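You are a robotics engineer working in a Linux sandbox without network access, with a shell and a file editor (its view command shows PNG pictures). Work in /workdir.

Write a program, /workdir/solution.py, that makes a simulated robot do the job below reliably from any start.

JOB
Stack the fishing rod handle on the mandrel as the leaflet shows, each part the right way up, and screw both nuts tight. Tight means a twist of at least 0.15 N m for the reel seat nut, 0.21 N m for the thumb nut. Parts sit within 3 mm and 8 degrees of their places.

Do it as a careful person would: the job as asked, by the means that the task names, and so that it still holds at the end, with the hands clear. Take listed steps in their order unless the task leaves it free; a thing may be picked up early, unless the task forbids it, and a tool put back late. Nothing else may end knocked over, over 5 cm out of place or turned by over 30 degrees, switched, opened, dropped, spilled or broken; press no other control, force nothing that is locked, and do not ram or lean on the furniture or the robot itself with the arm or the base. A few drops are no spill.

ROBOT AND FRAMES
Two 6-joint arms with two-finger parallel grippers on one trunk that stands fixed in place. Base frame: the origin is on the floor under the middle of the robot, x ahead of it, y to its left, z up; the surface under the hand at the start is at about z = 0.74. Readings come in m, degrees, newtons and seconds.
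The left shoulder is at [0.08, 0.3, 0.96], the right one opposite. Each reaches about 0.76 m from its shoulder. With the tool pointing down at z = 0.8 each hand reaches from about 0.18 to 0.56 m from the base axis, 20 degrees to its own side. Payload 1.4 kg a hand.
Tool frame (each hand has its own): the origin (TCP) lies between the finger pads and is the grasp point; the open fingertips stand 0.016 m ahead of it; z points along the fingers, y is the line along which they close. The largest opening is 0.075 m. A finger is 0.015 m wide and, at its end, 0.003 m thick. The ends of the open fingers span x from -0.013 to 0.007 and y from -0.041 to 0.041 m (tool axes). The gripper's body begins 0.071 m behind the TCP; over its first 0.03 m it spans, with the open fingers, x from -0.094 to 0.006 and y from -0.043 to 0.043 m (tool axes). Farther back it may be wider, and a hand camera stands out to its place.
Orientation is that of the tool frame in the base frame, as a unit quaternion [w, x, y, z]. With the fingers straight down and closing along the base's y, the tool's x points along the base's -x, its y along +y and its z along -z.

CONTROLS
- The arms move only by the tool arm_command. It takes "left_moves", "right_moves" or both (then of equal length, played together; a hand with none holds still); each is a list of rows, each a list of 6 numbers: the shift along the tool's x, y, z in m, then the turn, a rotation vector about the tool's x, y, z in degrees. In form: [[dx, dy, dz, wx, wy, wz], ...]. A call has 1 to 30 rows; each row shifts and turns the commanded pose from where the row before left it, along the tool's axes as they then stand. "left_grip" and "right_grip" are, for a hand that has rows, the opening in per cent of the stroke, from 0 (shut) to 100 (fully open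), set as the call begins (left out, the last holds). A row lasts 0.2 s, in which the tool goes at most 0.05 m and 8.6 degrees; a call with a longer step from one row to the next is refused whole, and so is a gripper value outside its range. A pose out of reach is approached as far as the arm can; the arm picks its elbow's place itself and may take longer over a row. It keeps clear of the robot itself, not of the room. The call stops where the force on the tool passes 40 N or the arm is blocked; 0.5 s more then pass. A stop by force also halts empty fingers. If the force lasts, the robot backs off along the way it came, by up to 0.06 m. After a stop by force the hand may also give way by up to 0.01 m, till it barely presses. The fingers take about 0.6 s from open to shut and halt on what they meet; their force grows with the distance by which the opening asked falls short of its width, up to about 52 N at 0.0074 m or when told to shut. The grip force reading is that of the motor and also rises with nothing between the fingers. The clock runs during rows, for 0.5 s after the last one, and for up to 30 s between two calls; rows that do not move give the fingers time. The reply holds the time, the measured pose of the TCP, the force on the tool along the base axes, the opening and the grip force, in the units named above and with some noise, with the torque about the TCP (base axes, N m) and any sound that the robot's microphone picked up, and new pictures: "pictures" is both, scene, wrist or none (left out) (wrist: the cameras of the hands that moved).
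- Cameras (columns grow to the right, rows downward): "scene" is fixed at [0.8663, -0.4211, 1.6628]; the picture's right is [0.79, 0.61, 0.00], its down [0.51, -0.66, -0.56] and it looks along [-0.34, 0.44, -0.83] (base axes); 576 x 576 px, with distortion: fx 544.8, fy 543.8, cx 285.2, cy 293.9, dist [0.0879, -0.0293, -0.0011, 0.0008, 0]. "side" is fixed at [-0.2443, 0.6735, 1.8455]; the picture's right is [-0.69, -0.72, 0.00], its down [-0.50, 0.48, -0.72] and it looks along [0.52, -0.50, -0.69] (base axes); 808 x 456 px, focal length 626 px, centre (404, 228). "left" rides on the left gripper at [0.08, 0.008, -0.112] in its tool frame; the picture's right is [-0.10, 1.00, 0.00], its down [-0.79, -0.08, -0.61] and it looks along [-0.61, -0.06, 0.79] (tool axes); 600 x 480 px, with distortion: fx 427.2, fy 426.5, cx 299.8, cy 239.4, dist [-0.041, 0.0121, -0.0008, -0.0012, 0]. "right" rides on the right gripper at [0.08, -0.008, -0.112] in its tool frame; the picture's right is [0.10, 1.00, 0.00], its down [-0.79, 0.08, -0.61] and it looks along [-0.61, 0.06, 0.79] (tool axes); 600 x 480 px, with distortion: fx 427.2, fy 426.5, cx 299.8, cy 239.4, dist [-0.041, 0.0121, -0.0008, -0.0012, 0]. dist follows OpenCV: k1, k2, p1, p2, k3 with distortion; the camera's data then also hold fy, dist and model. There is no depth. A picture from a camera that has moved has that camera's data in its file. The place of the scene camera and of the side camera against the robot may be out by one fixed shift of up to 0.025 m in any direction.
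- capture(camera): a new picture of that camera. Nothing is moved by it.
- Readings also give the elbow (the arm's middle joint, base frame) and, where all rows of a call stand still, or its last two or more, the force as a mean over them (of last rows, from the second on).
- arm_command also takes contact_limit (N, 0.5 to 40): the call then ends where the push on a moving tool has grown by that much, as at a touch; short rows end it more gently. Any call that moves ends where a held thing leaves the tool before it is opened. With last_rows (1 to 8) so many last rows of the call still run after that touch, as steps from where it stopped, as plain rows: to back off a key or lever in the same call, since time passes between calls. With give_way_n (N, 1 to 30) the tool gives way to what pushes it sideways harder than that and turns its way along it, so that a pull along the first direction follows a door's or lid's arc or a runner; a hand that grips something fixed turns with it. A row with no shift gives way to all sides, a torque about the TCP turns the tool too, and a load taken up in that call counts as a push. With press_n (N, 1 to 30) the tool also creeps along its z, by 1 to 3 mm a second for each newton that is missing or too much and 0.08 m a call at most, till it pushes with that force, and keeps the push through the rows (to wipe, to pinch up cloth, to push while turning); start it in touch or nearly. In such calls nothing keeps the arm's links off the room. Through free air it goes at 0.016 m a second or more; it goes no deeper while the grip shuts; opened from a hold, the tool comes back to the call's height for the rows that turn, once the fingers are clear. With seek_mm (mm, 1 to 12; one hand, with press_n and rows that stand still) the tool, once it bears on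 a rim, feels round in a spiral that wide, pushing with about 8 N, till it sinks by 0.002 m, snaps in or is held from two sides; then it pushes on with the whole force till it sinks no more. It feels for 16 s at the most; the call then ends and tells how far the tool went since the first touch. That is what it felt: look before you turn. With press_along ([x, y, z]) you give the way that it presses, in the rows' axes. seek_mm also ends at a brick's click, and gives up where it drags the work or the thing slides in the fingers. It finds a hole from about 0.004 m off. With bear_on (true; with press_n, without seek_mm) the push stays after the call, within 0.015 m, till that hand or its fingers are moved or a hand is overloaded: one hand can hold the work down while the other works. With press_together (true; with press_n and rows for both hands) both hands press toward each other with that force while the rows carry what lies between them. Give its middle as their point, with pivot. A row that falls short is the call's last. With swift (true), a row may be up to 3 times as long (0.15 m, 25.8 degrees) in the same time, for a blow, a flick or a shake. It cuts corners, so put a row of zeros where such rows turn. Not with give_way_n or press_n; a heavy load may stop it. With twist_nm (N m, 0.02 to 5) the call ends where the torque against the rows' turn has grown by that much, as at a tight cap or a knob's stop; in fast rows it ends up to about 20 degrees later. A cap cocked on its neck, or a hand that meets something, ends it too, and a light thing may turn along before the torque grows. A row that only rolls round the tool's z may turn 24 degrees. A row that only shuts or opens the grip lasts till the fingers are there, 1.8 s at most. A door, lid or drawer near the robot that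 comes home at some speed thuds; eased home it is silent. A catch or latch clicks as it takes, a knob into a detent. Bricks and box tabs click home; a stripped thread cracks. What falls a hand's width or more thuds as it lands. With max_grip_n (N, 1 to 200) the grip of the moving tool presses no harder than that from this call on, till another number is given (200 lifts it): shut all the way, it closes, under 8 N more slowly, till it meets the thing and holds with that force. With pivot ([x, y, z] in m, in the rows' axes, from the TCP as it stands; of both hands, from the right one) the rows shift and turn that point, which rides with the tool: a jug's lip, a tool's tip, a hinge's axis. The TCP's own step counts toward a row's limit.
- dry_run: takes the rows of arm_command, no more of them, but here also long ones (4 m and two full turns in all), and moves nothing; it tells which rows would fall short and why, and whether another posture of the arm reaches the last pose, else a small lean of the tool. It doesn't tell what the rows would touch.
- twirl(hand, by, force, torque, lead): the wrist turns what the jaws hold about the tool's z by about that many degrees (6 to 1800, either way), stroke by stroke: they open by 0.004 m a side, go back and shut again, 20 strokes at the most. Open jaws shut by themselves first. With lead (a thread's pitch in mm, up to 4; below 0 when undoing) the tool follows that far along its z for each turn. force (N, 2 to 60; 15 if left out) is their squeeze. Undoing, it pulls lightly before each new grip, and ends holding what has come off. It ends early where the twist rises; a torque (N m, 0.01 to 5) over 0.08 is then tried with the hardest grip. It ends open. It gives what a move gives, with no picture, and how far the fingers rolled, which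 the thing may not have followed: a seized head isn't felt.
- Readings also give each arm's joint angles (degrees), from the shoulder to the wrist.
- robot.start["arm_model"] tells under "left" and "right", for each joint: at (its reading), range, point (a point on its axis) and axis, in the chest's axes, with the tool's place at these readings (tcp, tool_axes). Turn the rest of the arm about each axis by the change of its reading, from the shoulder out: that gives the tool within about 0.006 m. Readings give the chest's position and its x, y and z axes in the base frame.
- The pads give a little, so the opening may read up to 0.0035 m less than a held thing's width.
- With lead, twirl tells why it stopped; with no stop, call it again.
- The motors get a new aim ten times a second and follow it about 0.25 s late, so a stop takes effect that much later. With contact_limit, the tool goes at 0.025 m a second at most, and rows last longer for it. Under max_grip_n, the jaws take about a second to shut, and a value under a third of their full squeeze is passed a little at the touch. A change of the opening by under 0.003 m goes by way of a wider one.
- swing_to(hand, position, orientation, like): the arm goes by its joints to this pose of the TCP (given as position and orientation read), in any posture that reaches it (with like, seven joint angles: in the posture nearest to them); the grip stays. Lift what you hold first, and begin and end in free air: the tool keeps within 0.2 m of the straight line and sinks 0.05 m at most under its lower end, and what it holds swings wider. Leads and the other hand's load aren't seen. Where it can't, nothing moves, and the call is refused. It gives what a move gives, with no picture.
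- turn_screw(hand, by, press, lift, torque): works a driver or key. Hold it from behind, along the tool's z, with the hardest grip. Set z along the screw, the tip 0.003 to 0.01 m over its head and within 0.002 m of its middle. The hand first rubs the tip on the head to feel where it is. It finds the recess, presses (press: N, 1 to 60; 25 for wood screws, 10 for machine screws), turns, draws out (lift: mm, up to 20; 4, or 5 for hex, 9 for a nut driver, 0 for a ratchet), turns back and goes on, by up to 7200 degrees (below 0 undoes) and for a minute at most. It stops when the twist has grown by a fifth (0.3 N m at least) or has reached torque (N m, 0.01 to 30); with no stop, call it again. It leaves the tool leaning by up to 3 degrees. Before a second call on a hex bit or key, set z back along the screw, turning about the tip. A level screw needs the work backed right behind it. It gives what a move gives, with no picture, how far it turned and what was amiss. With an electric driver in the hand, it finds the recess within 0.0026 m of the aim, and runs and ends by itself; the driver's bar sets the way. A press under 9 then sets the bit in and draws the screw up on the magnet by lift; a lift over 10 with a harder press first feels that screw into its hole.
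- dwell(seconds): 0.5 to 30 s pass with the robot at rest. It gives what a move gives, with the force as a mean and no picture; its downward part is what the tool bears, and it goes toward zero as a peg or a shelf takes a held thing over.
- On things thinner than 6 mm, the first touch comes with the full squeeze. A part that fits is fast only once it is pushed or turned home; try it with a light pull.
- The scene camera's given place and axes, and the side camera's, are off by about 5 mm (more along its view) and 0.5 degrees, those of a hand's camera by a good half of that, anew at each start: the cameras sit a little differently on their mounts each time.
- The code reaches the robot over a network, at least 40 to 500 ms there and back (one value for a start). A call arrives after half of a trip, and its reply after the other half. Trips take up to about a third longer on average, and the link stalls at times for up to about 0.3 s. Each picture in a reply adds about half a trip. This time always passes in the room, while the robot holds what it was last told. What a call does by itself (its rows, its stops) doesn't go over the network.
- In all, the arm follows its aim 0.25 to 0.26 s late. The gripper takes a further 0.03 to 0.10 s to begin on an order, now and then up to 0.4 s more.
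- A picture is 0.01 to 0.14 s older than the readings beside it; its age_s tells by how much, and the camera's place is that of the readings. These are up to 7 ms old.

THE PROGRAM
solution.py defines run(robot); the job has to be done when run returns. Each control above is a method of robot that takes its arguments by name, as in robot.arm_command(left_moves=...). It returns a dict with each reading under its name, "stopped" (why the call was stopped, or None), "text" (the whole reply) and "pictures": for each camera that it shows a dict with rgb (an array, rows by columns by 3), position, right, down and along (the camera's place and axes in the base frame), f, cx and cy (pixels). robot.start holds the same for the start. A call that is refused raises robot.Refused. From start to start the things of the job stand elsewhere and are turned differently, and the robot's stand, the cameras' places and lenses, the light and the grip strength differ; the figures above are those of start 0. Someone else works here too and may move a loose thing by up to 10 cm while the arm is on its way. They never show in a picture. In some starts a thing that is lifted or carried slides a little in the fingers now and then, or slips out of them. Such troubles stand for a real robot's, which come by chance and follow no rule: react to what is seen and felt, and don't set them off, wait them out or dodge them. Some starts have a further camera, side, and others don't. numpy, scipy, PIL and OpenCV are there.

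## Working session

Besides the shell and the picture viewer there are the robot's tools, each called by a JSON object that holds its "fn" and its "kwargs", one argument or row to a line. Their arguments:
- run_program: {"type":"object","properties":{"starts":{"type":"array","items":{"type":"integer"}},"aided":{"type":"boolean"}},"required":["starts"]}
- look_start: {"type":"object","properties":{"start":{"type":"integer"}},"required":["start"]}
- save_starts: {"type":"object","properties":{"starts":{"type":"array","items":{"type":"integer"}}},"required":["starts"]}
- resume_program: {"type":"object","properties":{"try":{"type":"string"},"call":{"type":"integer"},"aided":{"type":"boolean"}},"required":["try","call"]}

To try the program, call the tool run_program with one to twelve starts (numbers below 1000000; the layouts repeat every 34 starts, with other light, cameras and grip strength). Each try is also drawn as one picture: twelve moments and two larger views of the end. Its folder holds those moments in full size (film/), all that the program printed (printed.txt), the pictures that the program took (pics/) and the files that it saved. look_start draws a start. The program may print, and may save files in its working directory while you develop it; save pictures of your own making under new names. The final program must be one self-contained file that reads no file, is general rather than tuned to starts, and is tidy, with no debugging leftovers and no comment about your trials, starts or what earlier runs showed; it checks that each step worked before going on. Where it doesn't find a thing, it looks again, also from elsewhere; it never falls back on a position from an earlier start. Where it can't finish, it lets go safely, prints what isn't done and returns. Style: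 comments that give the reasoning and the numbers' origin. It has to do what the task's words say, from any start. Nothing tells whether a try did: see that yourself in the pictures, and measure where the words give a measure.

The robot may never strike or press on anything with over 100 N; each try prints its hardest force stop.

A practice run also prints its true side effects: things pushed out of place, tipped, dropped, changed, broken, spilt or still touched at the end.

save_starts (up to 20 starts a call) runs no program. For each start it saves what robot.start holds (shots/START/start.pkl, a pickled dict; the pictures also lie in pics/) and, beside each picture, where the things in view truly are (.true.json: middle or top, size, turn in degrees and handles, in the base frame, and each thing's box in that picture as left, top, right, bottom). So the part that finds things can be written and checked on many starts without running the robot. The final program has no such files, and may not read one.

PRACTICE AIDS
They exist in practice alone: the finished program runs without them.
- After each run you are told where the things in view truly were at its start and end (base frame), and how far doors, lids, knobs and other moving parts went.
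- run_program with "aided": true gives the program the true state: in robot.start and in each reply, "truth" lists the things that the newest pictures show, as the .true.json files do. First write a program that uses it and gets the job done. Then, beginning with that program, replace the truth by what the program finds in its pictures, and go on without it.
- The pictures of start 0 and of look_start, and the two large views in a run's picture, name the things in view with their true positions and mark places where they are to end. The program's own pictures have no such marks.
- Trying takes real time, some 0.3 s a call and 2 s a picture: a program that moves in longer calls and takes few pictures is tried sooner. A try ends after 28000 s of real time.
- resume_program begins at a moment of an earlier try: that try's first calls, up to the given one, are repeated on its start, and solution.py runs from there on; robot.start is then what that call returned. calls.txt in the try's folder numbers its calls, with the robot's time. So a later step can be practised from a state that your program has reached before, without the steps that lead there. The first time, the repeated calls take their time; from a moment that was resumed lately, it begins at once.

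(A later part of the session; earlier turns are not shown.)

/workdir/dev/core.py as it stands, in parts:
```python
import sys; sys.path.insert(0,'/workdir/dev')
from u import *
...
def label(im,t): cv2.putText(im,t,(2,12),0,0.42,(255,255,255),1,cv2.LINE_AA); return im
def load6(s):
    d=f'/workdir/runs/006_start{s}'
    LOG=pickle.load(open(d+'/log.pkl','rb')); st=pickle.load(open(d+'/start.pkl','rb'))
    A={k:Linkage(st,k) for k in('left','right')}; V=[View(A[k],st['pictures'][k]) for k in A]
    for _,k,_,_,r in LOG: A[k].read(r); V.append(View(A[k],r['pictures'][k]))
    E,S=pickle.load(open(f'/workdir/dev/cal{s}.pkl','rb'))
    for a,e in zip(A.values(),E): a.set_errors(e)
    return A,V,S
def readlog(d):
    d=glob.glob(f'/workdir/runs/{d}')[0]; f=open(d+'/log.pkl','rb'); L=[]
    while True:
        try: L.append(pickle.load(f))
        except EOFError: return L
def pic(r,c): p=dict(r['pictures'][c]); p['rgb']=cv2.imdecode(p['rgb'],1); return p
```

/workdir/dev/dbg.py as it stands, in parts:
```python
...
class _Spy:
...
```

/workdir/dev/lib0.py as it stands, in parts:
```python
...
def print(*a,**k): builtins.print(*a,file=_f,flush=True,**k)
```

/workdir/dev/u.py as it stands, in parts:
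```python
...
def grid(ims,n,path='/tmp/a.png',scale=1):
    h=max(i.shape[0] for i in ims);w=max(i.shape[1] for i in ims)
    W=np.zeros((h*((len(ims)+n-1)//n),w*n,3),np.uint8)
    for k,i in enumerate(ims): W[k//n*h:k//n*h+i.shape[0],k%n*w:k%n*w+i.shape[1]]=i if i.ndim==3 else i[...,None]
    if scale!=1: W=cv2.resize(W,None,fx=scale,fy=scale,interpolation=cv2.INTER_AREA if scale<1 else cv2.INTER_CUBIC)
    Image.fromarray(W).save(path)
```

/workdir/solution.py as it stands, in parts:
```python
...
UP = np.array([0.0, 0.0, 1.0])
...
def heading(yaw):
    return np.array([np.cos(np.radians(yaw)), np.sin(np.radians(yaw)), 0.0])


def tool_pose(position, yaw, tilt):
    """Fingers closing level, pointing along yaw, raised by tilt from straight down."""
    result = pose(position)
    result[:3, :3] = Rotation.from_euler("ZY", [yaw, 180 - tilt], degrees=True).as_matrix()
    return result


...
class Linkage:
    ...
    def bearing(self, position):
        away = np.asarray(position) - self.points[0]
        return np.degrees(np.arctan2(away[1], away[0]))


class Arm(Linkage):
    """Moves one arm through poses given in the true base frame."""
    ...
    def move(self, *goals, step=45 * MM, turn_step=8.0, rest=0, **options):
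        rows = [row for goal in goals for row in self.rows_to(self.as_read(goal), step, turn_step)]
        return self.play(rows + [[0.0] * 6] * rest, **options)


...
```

{"fn": "run_program", "kwargs": {
  "starts": [0,3,4,8],
  "aided": true
}}

```text
start 0: the program ran to its end; ended at 266 s after 134 calls; force stops 0; side effects: rod clamp is still touched; picture: runs/014_start0/film.png
truly, at the start (base frame, m): butt cap middle [0.524, 0.262, 0.758], turned -102.0 degrees; dark burl ring middle [0.639, 0.371, 0.755], turned -102.0 degrees; cork ring middle [0.538, 0.326, 0.762], turned -102.0 degrees; green burl ring middle [0.612, 0.244, 0.755], turned -102.0 degrees; cork ring middle [0.551, 0.39, 0.762], turned -102.0 degrees; red burl ring middle [0.626, 0.308, 0.755], turned -102.0 degrees; trim ring middle [0.432, -0.202, 0.753], turned -88.0 degrees; reel seat middle [0.524, -0.264, 0.793], turned -88.0 degrees; wooden insert middle [0.401, 0.141, 0.759], turned -98.0 degrees; sliding hood middle [0.434, -0.267, 0.755], turned -88.0 degrees; cushion ring middle [0.487, -0.135, 0.759], turned -88.0 degrees; tapered foregrip middle [0.582, 0.317, 0.764], turned -102.0 degrees; winding check middle [0.477, -0.2, 0.753], turned -88.0 degrees; clamp washer middle [0.43, -0.137, 0.758], turned -88.0 degrees; reel seat nut middle [0.525, -0.199, 0.754], turned -88.0 degrees; thumb nut middle [0.402, 0.01, 0.747], turned -125.0 degrees
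truly, at the end (base frame, m): butt cap middle [0.524, 0.262, 0.758], turned -102.0 degrees; dark burl ring middle [0.639, 0.371, 0.755], turned -102.0 degrees; cork ring middle [0.538, 0.326, 0.762], turned -102.0 degrees; green burl ring middle [0.612, 0.244, 0.755], turned -102.0 degrees; cork ring middle [0.551, 0.39, 0.762], turned -102.0 degrees; red burl ring middle [0.626, 0.308, 0.755], turned -102.0 degrees; trim ring middle [0.432, -0.202, 0.753], turned -88.0 degrees; reel seat middle [0.524, -0.264, 0.793], turned -88.0 degrees; wooden insert middle [0.401, 0.141, 0.759], turned -98.0 degrees; sliding hood middle [0.502, 0.059, 0.798], turned -71.0 degrees; cushion ring middle [0.487, -0.135, 0.759], turned -88.0 degrees; tapered foregrip middle [0.5, 0.06, 0.779], turned -179.0 degrees; winding check middle [0.447, -0.259, 0.753], turned -91.0 degrees; clamp washer middle [0.5, 0.06, 0.807], turned -70.0 degrees; reel seat nut middle [0.525, -0.199, 0.754], turned -88.0 degrees; thumb nut middle [0.5, 0.06, 1.019], turned -11.0 degrees

start 3: the program ran to its end; ended at 285 s after 132 calls; force stops 0; side effects: rod clamp is still touched; picture: runs/014_start3/film.png
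truly, at the start (base frame, m): butt cap middle [0.401, 0.268, 0.758], turned -100.0 degrees; dark burl ring middle [0.512, 0.381, 0.755], turned -100.0 degrees; cork ring middle [0.412, 0.332, 0.762], turned -100.0 degrees; green burl ring middle [0.49, 0.253, 0.755], turned -100.0 degrees; cork ring middle [0.423, 0.396, 0.762], turned -100.0 degrees; red burl ring middle [0.501, 0.317, 0.755], turned -100.0 degrees; trim ring middle [0.464, -0.18, 0.753], turned -89.0 degrees; reel seat middle [0.556, -0.242, 0.793], turned -89.0 degrees; wooden insert middle [0.399, 0.123, 0.759], turned -61.0 degrees; sliding hood middle [0.466, -0.245, 0.755], turned -89.0 degrees; cushion ring middle [0.519, -0.113, 0.759], turned -89.0 degrees; tapered foregrip middle [0.457, 0.324, 0.764], turned -100.0 degrees; winding check middle [0.509, -0.179, 0.753], turned -89.0 degrees; clamp washer middle [0.462, -0.115, 0.758], turned -89.0 degrees; reel seat nut middle [0.557, -0.177, 0.754], turned -89.0 degrees; thumb nut middle [0.366, 0.047, 0.747], turned -112.0 degrees
truly, at the end (base frame, m): butt cap middle [0.401, 0.268, 0.758], turned -100.0 degrees; dark burl ring middle [0.512, 0.381, 0.755], turned -100.0 degrees; cork ring middle [0.412, 0.332, 0.762], turned -100.0 degrees; green burl ring middle [0.49, 0.253, 0.755], turned -100.0 degrees; cork ring middle [0.423, 0.396, 0.762], turned -100.0 degrees; red burl ring middle [0.501, 0.317, 0.755], turned -100.0 degrees; trim ring middle [0.464, -0.18, 0.753], turned -89.0 degrees; reel seat middle [0.556, -0.242, 0.793], turned -89.0 degrees; wooden insert middle [0.399, 0.123, 0.759], turned -61.0 degrees; sliding hood middle [0.496, -0.239, 0.755], turned -80.0 degrees; cushion ring middle [0.519, -0.113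, 0.759], turned -89.0 degrees; tapered foregrip middle [0.5, 0.06, 0.779], turned -113.0 degrees; winding check middle [0.5, 0.06, 0.798], turned -95.0 degrees; clamp washer middle [0.5, 0.06, 0.804], turned -34.0 degrees; reel seat nut middle [0.557, -0.177, 0.754], turned -89.0 degrees; thumb nut middle [0.5, 0.06, 1.018], turned 173.0 degrees

start 4: the program ran to its end; ended at 139 s after 86 calls; force stops 2, the hardest at 44 N; side effects: none; picture: runs/014_start4/film.png
truly, at the start (base frame, m): butt cap middle [0.371, 0.242, 0.758], turned -66.0 degrees; dark burl ring middle [0.4, 0.397, 0.755], turned -66.0 degrees; cork ring middle [0.345, 0.301, 0.762], turned -66.0 degrees; green burl ring middle [0.453, 0.278, 0.755], turned -66.0 degrees; cork ring middle [0.318, 0.36, 0.762], turned -66.0 degrees; red burl ring middle [0.427, 0.337, 0.755], turned -66.0 degrees; trim ring middle [0.425, -0.203, 0.753], turned -94.0 degrees; reel seat middle [0.51, -0.274, 0.793], turned -94.0 degrees; wooden insert middle [0.39, 0.042, 0.759], turned -81.0 degrees; sliding hood middle [0.42, -0.268, 0.755], turned -94.0 degrees; cushion ring middle [0.486, -0.142, 0.759], turned -94.0 degrees; tapered foregrip middle [0.386, 0.319, 0.764], turned -66.0 degrees; winding check middle [0.47, -0.206, 0.753], turned -94.0 degrees; clamp washer middle [0.429, -0.138, 0.758], turned -94.0 degrees; reel seat nut middle [0.518, -0.209, 0.754], turned -94.0 degrees; thumb nut middle [0.403, -0.003, 0.747], turned -91.0 degrees
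truly, at the end (base frame, m): butt cap middle [0.371, 0.241, 0.758], turned -66.0 degrees; dark burl ring middle [0.401, 0.397, 0.755], turned -66.0 degrees; cork ring middle [0.345, 0.301, 0.762], turned -66.0 degrees; green burl ring middle [0.453, 0.278, 0.755], turned -66.0 degrees; cork ring middle [0.318, 0.36, 0.762], turned -66.0 degrees; red burl ring middle [0.427, 0.337, 0.755], turned -66.0 degrees; trim ring middle [0.425, -0.203, 0.753], turned -94.0 degrees; reel seat middle [0.51, -0.274, 0.793], turned -94.0 degrees; wooden insert middle [0.378, 0.048, 0.759], turned -81.0 degrees; sliding hood middle [0.499, 0.061, 0.799], turned -59.0 degrees; cushion ring middle [0.486, -0.142, 0.759], turned -94.0 degrees; tapered foregrip middle [0.5, 0.06, 0.779], turned -96.0 degrees; winding check middle [0.46, -0.28, 0.753], turned -94.0 degrees; clamp washer middle [0.5, 0.06, 0.807], turned -40.0 degrees; reel seat nut middle [0.518, -0.209, 0.754], turned -94.0 degrees; thumb nut middle [0.47, -0.019, 0.747], turned 137.0 degrees

start 8: the program ran to its end; ended at 282 s after 123 calls; force stops 0; side effects: rod clamp is still touched; picture: runs/014_start8/film.png
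truly, at the start (base frame, m): butt cap middle [0.474, 0.261, 0.758], turned -108.0 degrees; dark burl ring middle [0.6, 0.356, 0.755], turned -108.0 degrees; cork ring middle [0.494, 0.322, 0.762], turned -108.0 degrees; green burl ring middle [0.559, 0.233, 0.755], turned -108.0 degrees; cork ring middle [0.514, 0.384, 0.762], turned -108.0 degrees; red burl ring middle [0.58, 0.294, 0.755], turned -108.0 degrees; trim ring middle [0.475, -0.191, 0.753], turned -121.0 degrees; reel seat middle [0.518, -0.294, 0.793], turned -121.0 degrees; wooden insert middle [0.405, 0.189, 0.759], turned -72.0 degrees; sliding hood middle [0.441, -0.247, 0.755], turned -121.0 degrees; cushion ring middle [0.557, -0.165, 0.759], turned -121.0 degrees; tapered foregrip middle [0.537, 0.308, 0.764], turned -108.0 degrees; winding check middle [0.513, -0.215, 0.753], turned -121.0 degrees; clamp washer middle [0.509, -0.136, 0.758], turned -121.0 degrees; reel seat nut middle [0.555, -0.239, 0.754], turned -121.0 degrees; thumb nut middle [0.343, 0.064, 0.747], turned -76.0 degrees
truly, at the end (base frame, m): butt cap middle [0.474, 0.261, 0.758], turned -108.0 degrees; dark burl ring middle [0.6, 0.356, 0.755], turned -108.0 degrees; cork ring middle [0.494, 0.322, 0.762], turned -108.0 degrees; green burl ring middle [0.559, 0.233, 0.755], turned -108.0 degrees; cork ring middle [0.514, 0.384, 0.762], turned -108.0 degrees; red burl ring middle [0.58, 0.294, 0.755], turned -108.0 degrees; trim ring middle [0.475, -0.192, 0.753], turned -121.0 degrees; reel seat middle [0.519, -0.294, 0.793], turned -121.0 degrees; wooden insert middle [0.405, 0.189, 0.759], turned -72.0 degrees; sliding hood middle [0.417, -0.252, 0.755], turned -122.0 degrees; cushion ring middle [0.558,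 -0.165, 0.759], turned -121.0 degrees; tapered foregrip middle [0.5, 0.06, 0.779], turned -135.0 degrees; winding check middle [0.508, -0.217, 0.753], turned -111.0 degrees; clamp washer middle [0.5, 0.06, 0.795], turned -44.0 degrees; reel seat nut middle [0.555, -0.24, 0.754], turned -121.0 degrees; thumb nut middle [0.5, 0.06, 1.018], turned -135.0 degrees
```

```bash
cd /workdir; for s in 0 3 4 8; do grep -E '^R|^==|stop' runs/014_start$s/out.txt | sed -E 's/([0-9]\.[0-9]{3})[0-9]+/\1/g; s/^R //; s/0\.//g' | cut -c1-160 | tr '\n' ' ' | sed 's/==/\n/g'; echo; done
```

```text
 tapered foregrip [582. 317. 749.] 1.865 8 lifted ([582, 32, 803], -104.0, 1) over ([497, 06, 1.044], -134.0, 2) peck -2.422 wig -5.092 ([499, 06, 1.036], -134.0, 1) wig2 -9.311 ([499, 06, 1.032], -134.0, 1) down ([5, 06, 998], -135.0, 1) 
 sliding hood [ 434. -267.  749.] 5.043 8 lifted ([433, -267, 795], -89.0, 0) over ([498, 065, 1.035], -64.0, 1) peck -2.155 wig -6.743 ([499, 054, 1.026], -65.0, 1) wig2 -12.393 ([497, 055, 1.02], -65.0, 1) down ([502, 057, 986], -66.0, 3) 
 winding check [ 477. -20  749.] 13.488 8 lifted ([447, -259, 753], -91.0, 0) over ([447, -259, 753], -91.0, 0) 
 clamp washer [ 43 -137.  757.] 2.0 8 lifted ([43, -138, 797], -88.0, 1) over ([499, 06, 1.029], -51.0, 2) peck -2.103 wig -3.433 ([499, 059, 1.025], -51.0, 5) wig2 -1385 ([5, 059, 1.016], -68.0, 2) down ([5, 06, 983], -68.0, 4) 
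 thumb nut [402.  1 74] -4304 8 lifted ([402, 013, 786], -124.0, 1) over ([498, 06, 1.037], -112.0, 0) peck -1.577 wig -4.930 ([499, 06, 1.028], -112.0, 1) wig2 -1727 ([5, 06, 1.022], -111.0, 0) turned ([5, 06, 1.022], -147.0, 0) [ 5. -6.  7.] turned ([5, 06, 1.022], 107.0, 0) [ 1. 12.  4.] turned ([5, 06, 1.021], 11.0, 0) [1. 9. 1.] turned ([5, 06, 1.021], -84.0, 0) [ 2. 12. -4.] turned ([5, 06, 1.021], 180, 0) [ 3. 16.  6.] turned ([5, 06, 1.02], 84.0, 0) [ 2. 17.  4.] turned ([5, 06, 1.02], -8.0, 0) [ 5. 14.  2.] turned ([5, 06, 1.02], -80, 0) [ 5. 17. 1] turned ([5, 06, 1.019], -170, 0) [ 2. 16.  6.] turned ([5, 06, 1.019], 100, 0) [ 7. 24.  4.] turned ([5, 06, 1.019], 40, 0) [-2. 1  3.] turned ([5, 06, 1.019], -42.0, 0) [ 1. 15.  2.] 

 tapered foregrip [457. 324. 749.] 3.488 15 lifted ([456, 323, 804], -102.0, 2) over ([492, 058, 1.048], -134.0, 2) peck -2.138 wig -5.274 ([5, 06, 1.035], -134.0, 2) wig2 -9.433 ([5, 06, 1.031], -135.0, 2) down ([5, 06, 994], -135.0, 1) 
 sliding hood [ 466. -245.  749.] 7.742 15 lifted ([496, -239, 755], -80, 0) over ([496, -239, 755], -80, 0) 
 winding check [ 509. -179.  749.] 15.106 15 lifted ([508, -177, 792], -90, 0) over ([494, 063, 1.034], -66.0, 1) peck -4.052 wig -6.256 ([5, 059, 1.021], -69.0, 0)   #42 arm t82/104 R13 [ 501.2   46.2 1025.8] F[6 1.8 2.3] Tz-17 g7.4/48 right stopped in row 13 (right hand): the held thing left the tool; the commanded pose i wig2 -11.450 ([5, 06, 798], -95.0, 0) down ([5, 06, 798], -95.0, 0) 
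 clamp washer [ 462. -115.  757.] 1.0 15 lifted ([46, -115, 798], -88.0, 0) over ([497, 061, 1.033], -50, 1) peck -1.490 wig -4.201 ([5, 059, 1.022], -51.0, 1) wig2 -7.842 ([5, 059, 1.018], -51.0, 2) down ([5, 059, 98], -51.0, 1) 
 thumb nut [366.  47. 74] -39.561 15 lifted ([364, 046, 786], -113.0, 1) over ([49, 057, 1.041], -103.0, 1) peck -2.274 wig -4.335 ([5, 06, 1.028], -103.0, 1) wig2 -8.502 ([5, 06, 1.024], -103.0, 1) turned ([5, 06, 1.022], -146.0, 0) [ 7. -2.  3.] turned ([5, 06, 1.022], 115.0, 0) [-5.  3.  4.] turned ([5, 06, 1.021], 14.0, 0) [-2. 1  3.] turned ([5, 06, 1.021], -93.0, 0) [-5. -3.  3.] turned ([5, 06, 1.021], 174.0, 0) [ 2. -4.  3.] turned ([5, 06, 1.02], 71.0, 0) [2. 8. 3.] turned ([5, 06, 1.02], -34.0, 0) [8. 3. 3.] turned ([5, 06, 1.019], -137.0, 0) [ 2. 1  4.] turned ([5, 06, 1.019], 116.0, 0) [-5.  4.  6.] turned ([5, 06, 1.019], 17.0, 0) [  1  1.] turned ([5, 06, 1.018], -92.0, 0) [3. 4. 5.] turned ([5, 06, 1.018], 174.0, 0) [-6.  3.  5.] 

 tapered foregrip [386. 319. 749.] 3.318 25 lifted ([38, 317, 802], -67.0, 1) over ([486, 061, 1.046], -99.0, 1) peck -2.961 wig -4.769 ([5, 06, 1.036], -99.0, 2) wig2 -8.054 ([5, 06, 1.032], -99.0, 2) down ([5, 06, 997], -99.0, 2) 
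 sliding hood [ 42 -268.  749.] 5.063 25 lifted ([418, -269, 795], -95.0, 1) over ([497, 059, 1.036], -61.0, 1) peck -2.661 wig -6.306 ([499, 057, 1.026], -61.0, 2) wig2 -14.248 ([497, 055, 1.018], -61.0, 2) down ([501, 058, 987], -61.0, 0) 
 winding check [ 47 -206.  749.] 12.899 25 lifted ([46, -28, 753], -94.0, 0) over ([46, -28, 753], -94.0, 0) 
 clamp washer [ 429. -138.  757.] -4.0 25 lifted ([428, -14, 796], -94.0, 0) over ([498, 054, 1.031], -51.0, 1) peck -3.214 wig -4.466 ([5, 06, 1.023], -36.0, 7) wig2 -9.559 ([499, 06, 1.017], -36.0, 7) down ([5, 06, 982], -36.0, 8) 
 thumb nut [403.  -3. 74] -41.466 25   #73 arm t120/155 L1 [402.4  -5.9 763] F[-5  1.3  6.2] Tz05 g54/0 left stopped in row 1 (left hand): the force on the tool passed its limit at 44 N (the readin lifted ([395, 0, 773], -90, 3) over ([487, 062, 1.028], -77.0, 3) peck 401   #84 arm t135/177 L19 [ 511   57.4 1052. ] F[ 2.1 -2.1  9] Tz01 g12.0/0 left heard: thud stopped in row 4 (left hand): the held thing left the tool; the comman wig 5.675 ([49, -02, 755], 67.0, 56) wig2 -3.665 ([47, -019, 747], 137.0, 0)   #86 arm t139/182 L13 [ 533.8   45.8 1018.9] F[-2.3  5 -1.1] Tz-03 g1/0 left stopped in row 4 (left hand): the force on the tool passed its limit at 40 N (the  turned ([47, -019, 747], 137.0, 0) [-6. -8. -3.] 

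 tapered foregrip [537. 308. 749.] 948 50 lifted ([534, 308, 802], -108.0, 0) over ([497, 059, 1.043], -137.0, 1) peck -1.137 wig -4.670 ([499, 06, 1.036], -137.0, 1) wig2 -8.470 ([499, 06, 1.032], -137.0, 1) down ([5, 06, 996], -137.0, 1) 
 sliding hood [ 441. -247.  749.] 7.904 50 lifted ([437, -248, 792], -121.0, 1)   #28 arm t56/74 R15 [ 412.6 -143.8  987.8] F[6 1.3  ] Tz06 g0/46 right heard: thud stopped in row 8 (right hand): the held thing left the tool; the commanded p over ([417, -251, 755], -122.0, 0) 
 winding check [ 513. -215.  749.] 1615 50 lifted ([508, -217, 753], -111.0, 0) over ([508, -217, 753], -111.0, 0) 
 clamp washer [ 509. -136.  757.] -31.0 50 lifted ([509, -136, 798], -121.0, 3) over ([495, 06, 1.036], -51.0, 2) peck -1.782 wig -6.487 ([5, 059, 1.02], -51.0, 2) wig2 -11.888 ([5, 059, 1.015], -51.0, 2) down ([501, 06, 98], -51.0, 2) 
 thumb nut [343.  64. 74] -39.837 50 lifted ([341, 066, 785], -76.0, 0) over ([495, 06, 1.035], -65.0, 1) peck -2.026 wig -5.566 ([5, 06, 1.028], -65.0, 2) wig2 -1820 ([5, 06, 1.022], -66.0, 0) turned ([5, 06, 1.022], -110, 0) [-5.  4.  3.] turned ([5, 06, 1.022], 146.0, 0) [-2.  6.  3.] turned ([5, 06, 1.021], 44.0, 0) [1  7.  2.] turned ([5, 06, 1.021], -48.0, 0) [ 6. 13.  6.] turned ([5, 06, 1.021], -148.0, 0) [ 3.  8. -2.] turned ([5, 06, 1.02], 105.0, 0) [4. 8. ] turned ([5, 06, 1.02], 12.0, 0) [ 1. 1  4.] turned ([5, 06, 1.019], -89.0, 0) [5. 4. 2.] turned ([5, 06, 1.019], 171.0, 0) [ 3.   1] turned ([5, 06, 1.019], 64.0, 0) [ 7.  7. -2.] turned ([5, 06, 1.018], -35.0, 0) [6.  ] turned ([5, 06, 1.018], -136.0, 0) [-2. 13.  2.] 
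```

```bash
cd /workdir && cat > /tmp/t4.py <<'E'
import sys; sys.path.insert(0,'/workdir/dev')
from core import *
for s,name in((0,'winding check'),(3,'sliding hood'),(4,'winding check')):
    L=readlog(f'014_start{s}'); last=None
    for i,(n,kw,r) in enumerate(L):
        c=[t['centre'] for t in r.get('truth',[]) if t['name']==name]
        if c and r['pictures']:
            if last and np.linalg.norm(np.subtract(c[0],last[1]))>.01: print(s,last,'->',i,c[0],r.get('right_position'),r.get('time_s'))
            last=(i,c[0],r.get('right_position'),r.get('time_s'))
L=readlog('014_start3'); ims=[]
for i,(n,kw,r) in enumerate(L[:82]):
    for c in r['pictures']:
        if i>28: ims.append(label(np.ascontiguousarray(pic(r,c)['rgb'][::-1,::-1]),f'{i} {c}'))
grid(ims,6,scale=.42)
E
python3 /tmp/t4.py
```

```text
0 (40, [0.477, -0.2, 0.753], [0.4483, -0.2023, 0.8453], 70.3) -> 41 [0.447, -0.259, 0.753] [0.4683, -0.2008, 0.7936] 71.9
3 (20, [0.466, -0.245, 0.755], [0.4443, -0.2484, 0.826], 39.8) -> 21 [0.496, -0.239, 0.755] [0.4628, -0.2449, 0.7749] 41.6
4 (38, [0.47, -0.206, 0.753], [0.4422, -0.2131, 0.8391], 67.0) -> 39 [0.46, -0.28, 0.753] [0.4606, -0.2086, 0.788] 68.6
```

View /tmp/a.png

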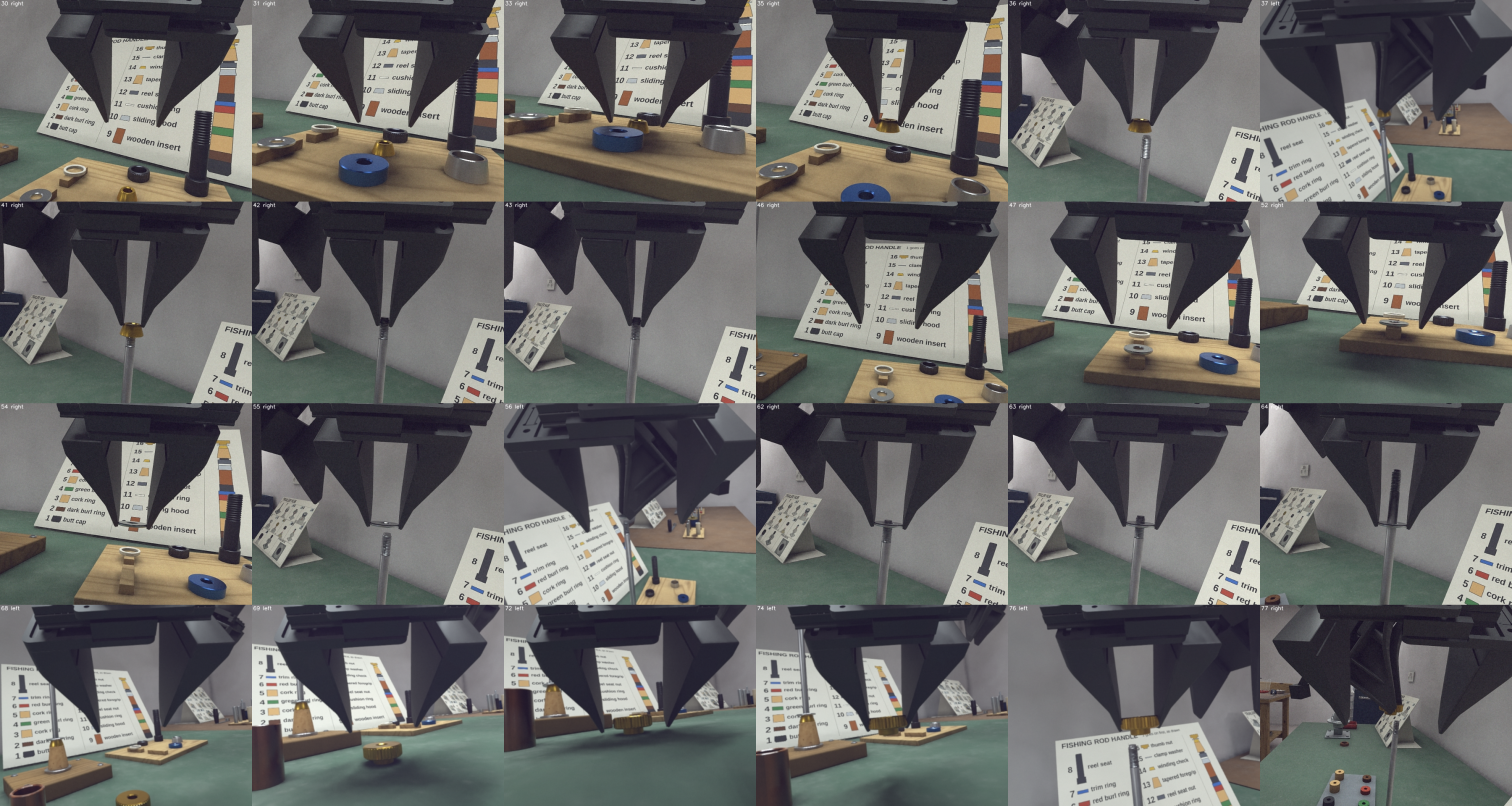

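```bash
cd /workdir && cat dev/cal1.py | head -20; cat > dev/e9.py <<'E'
M=np.array([0.5,0.060,0])
POSES=[(.40,.32,.94,0,25),(.36,.30,.90,-10,45),(.30,.30,.90,15,0),(.33,.19,.95,25,25),(.30,.20,.92,-45,5),(.36,.20,.96,-40,28),(.40,.24,.95,-85,20)]
def run(robot):
    robot=_Spy(robot); A=[Arm(robot,'left'),Arm(robot,'right')]
    for a,s in zip(A,(1,-1)):
        for x,y,z,yaw,tilt in POSES: a.move(tool_pose([x,y*s,z],yaw*s,tilt),rest=1,pictures='wrist')
        b=a.bearing(M)
        for d,z in((-40,.87),(-40,1.04),(0,1.04),(40,1.04),(40,.87),(0,.87)):
            y=b+d*s; a.move(tool_pose(M+UP*z-.09*heading(y),y,50),rest=1,pictures='wrist')
        a.move(tool_pose([.3,.36*s,.95],20*s,20))
E
cat src/[a-e]_*.py dev/dbg.py dev/e9.py > solution.py
```

```text
exec(open('/workdir/dev/core.py').read())
s=int(sys.argv[1]); d=f'/workdir/runs/006_start{s}'
LOG=pickle.load(open(d+'/log.pkl','rb')); st=pickle.load(open(d+'/start.pkl','rb'))
A={k:Linkage(st,k) for k in('left','right')}; V=[View(A[k],st['pictures'][k]) for k in A]
for _,k,_,_,r in LOG: A[k].read(r); V.append(View(A[k],r['pictures'][k]))
F=Fingers(.075)
for k in A:
    o=[]
    for v in [v for v in V if v.arm.side==k][:8]:
        T=v.tool(); c=v.camera()
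        sh=lattice((c[:3,0],8*MM,MM*.7),(c[:3,1],8*MM,MM*.7),(c[:3,2],10*MM,2*MM))
        f=fit([v],F,moved(T,sh[shift_scores(v,F,T,sh).argmax()]),np.r_[[.004]*3,[.005]*3]); o.append(np.concatenate(difference(inverse(f.frame)@c,v.in_tool)))
    A[k].errors[6:12]=np.median(o,0)
TR=[(t['name'],pose([*t['centre'][:2],t['foot_top_z'][0]])) for t in truth(s)]
def free(v,n,fr):
    p=seen_outline(v,SHAPES[n],fr,3*MM)[0];u=v.pixels(p)
    return p[:,2].min()>0.08 and p[:,2].max()<0.45 and v.contains(u,10).all() and ((u[:,1]<165)|((u[:,1]<370)&(abs(u[:,0]-300)<95))).all()
for rnd in range(3):
    S=[]
    for i,v in enumerate(V):
```

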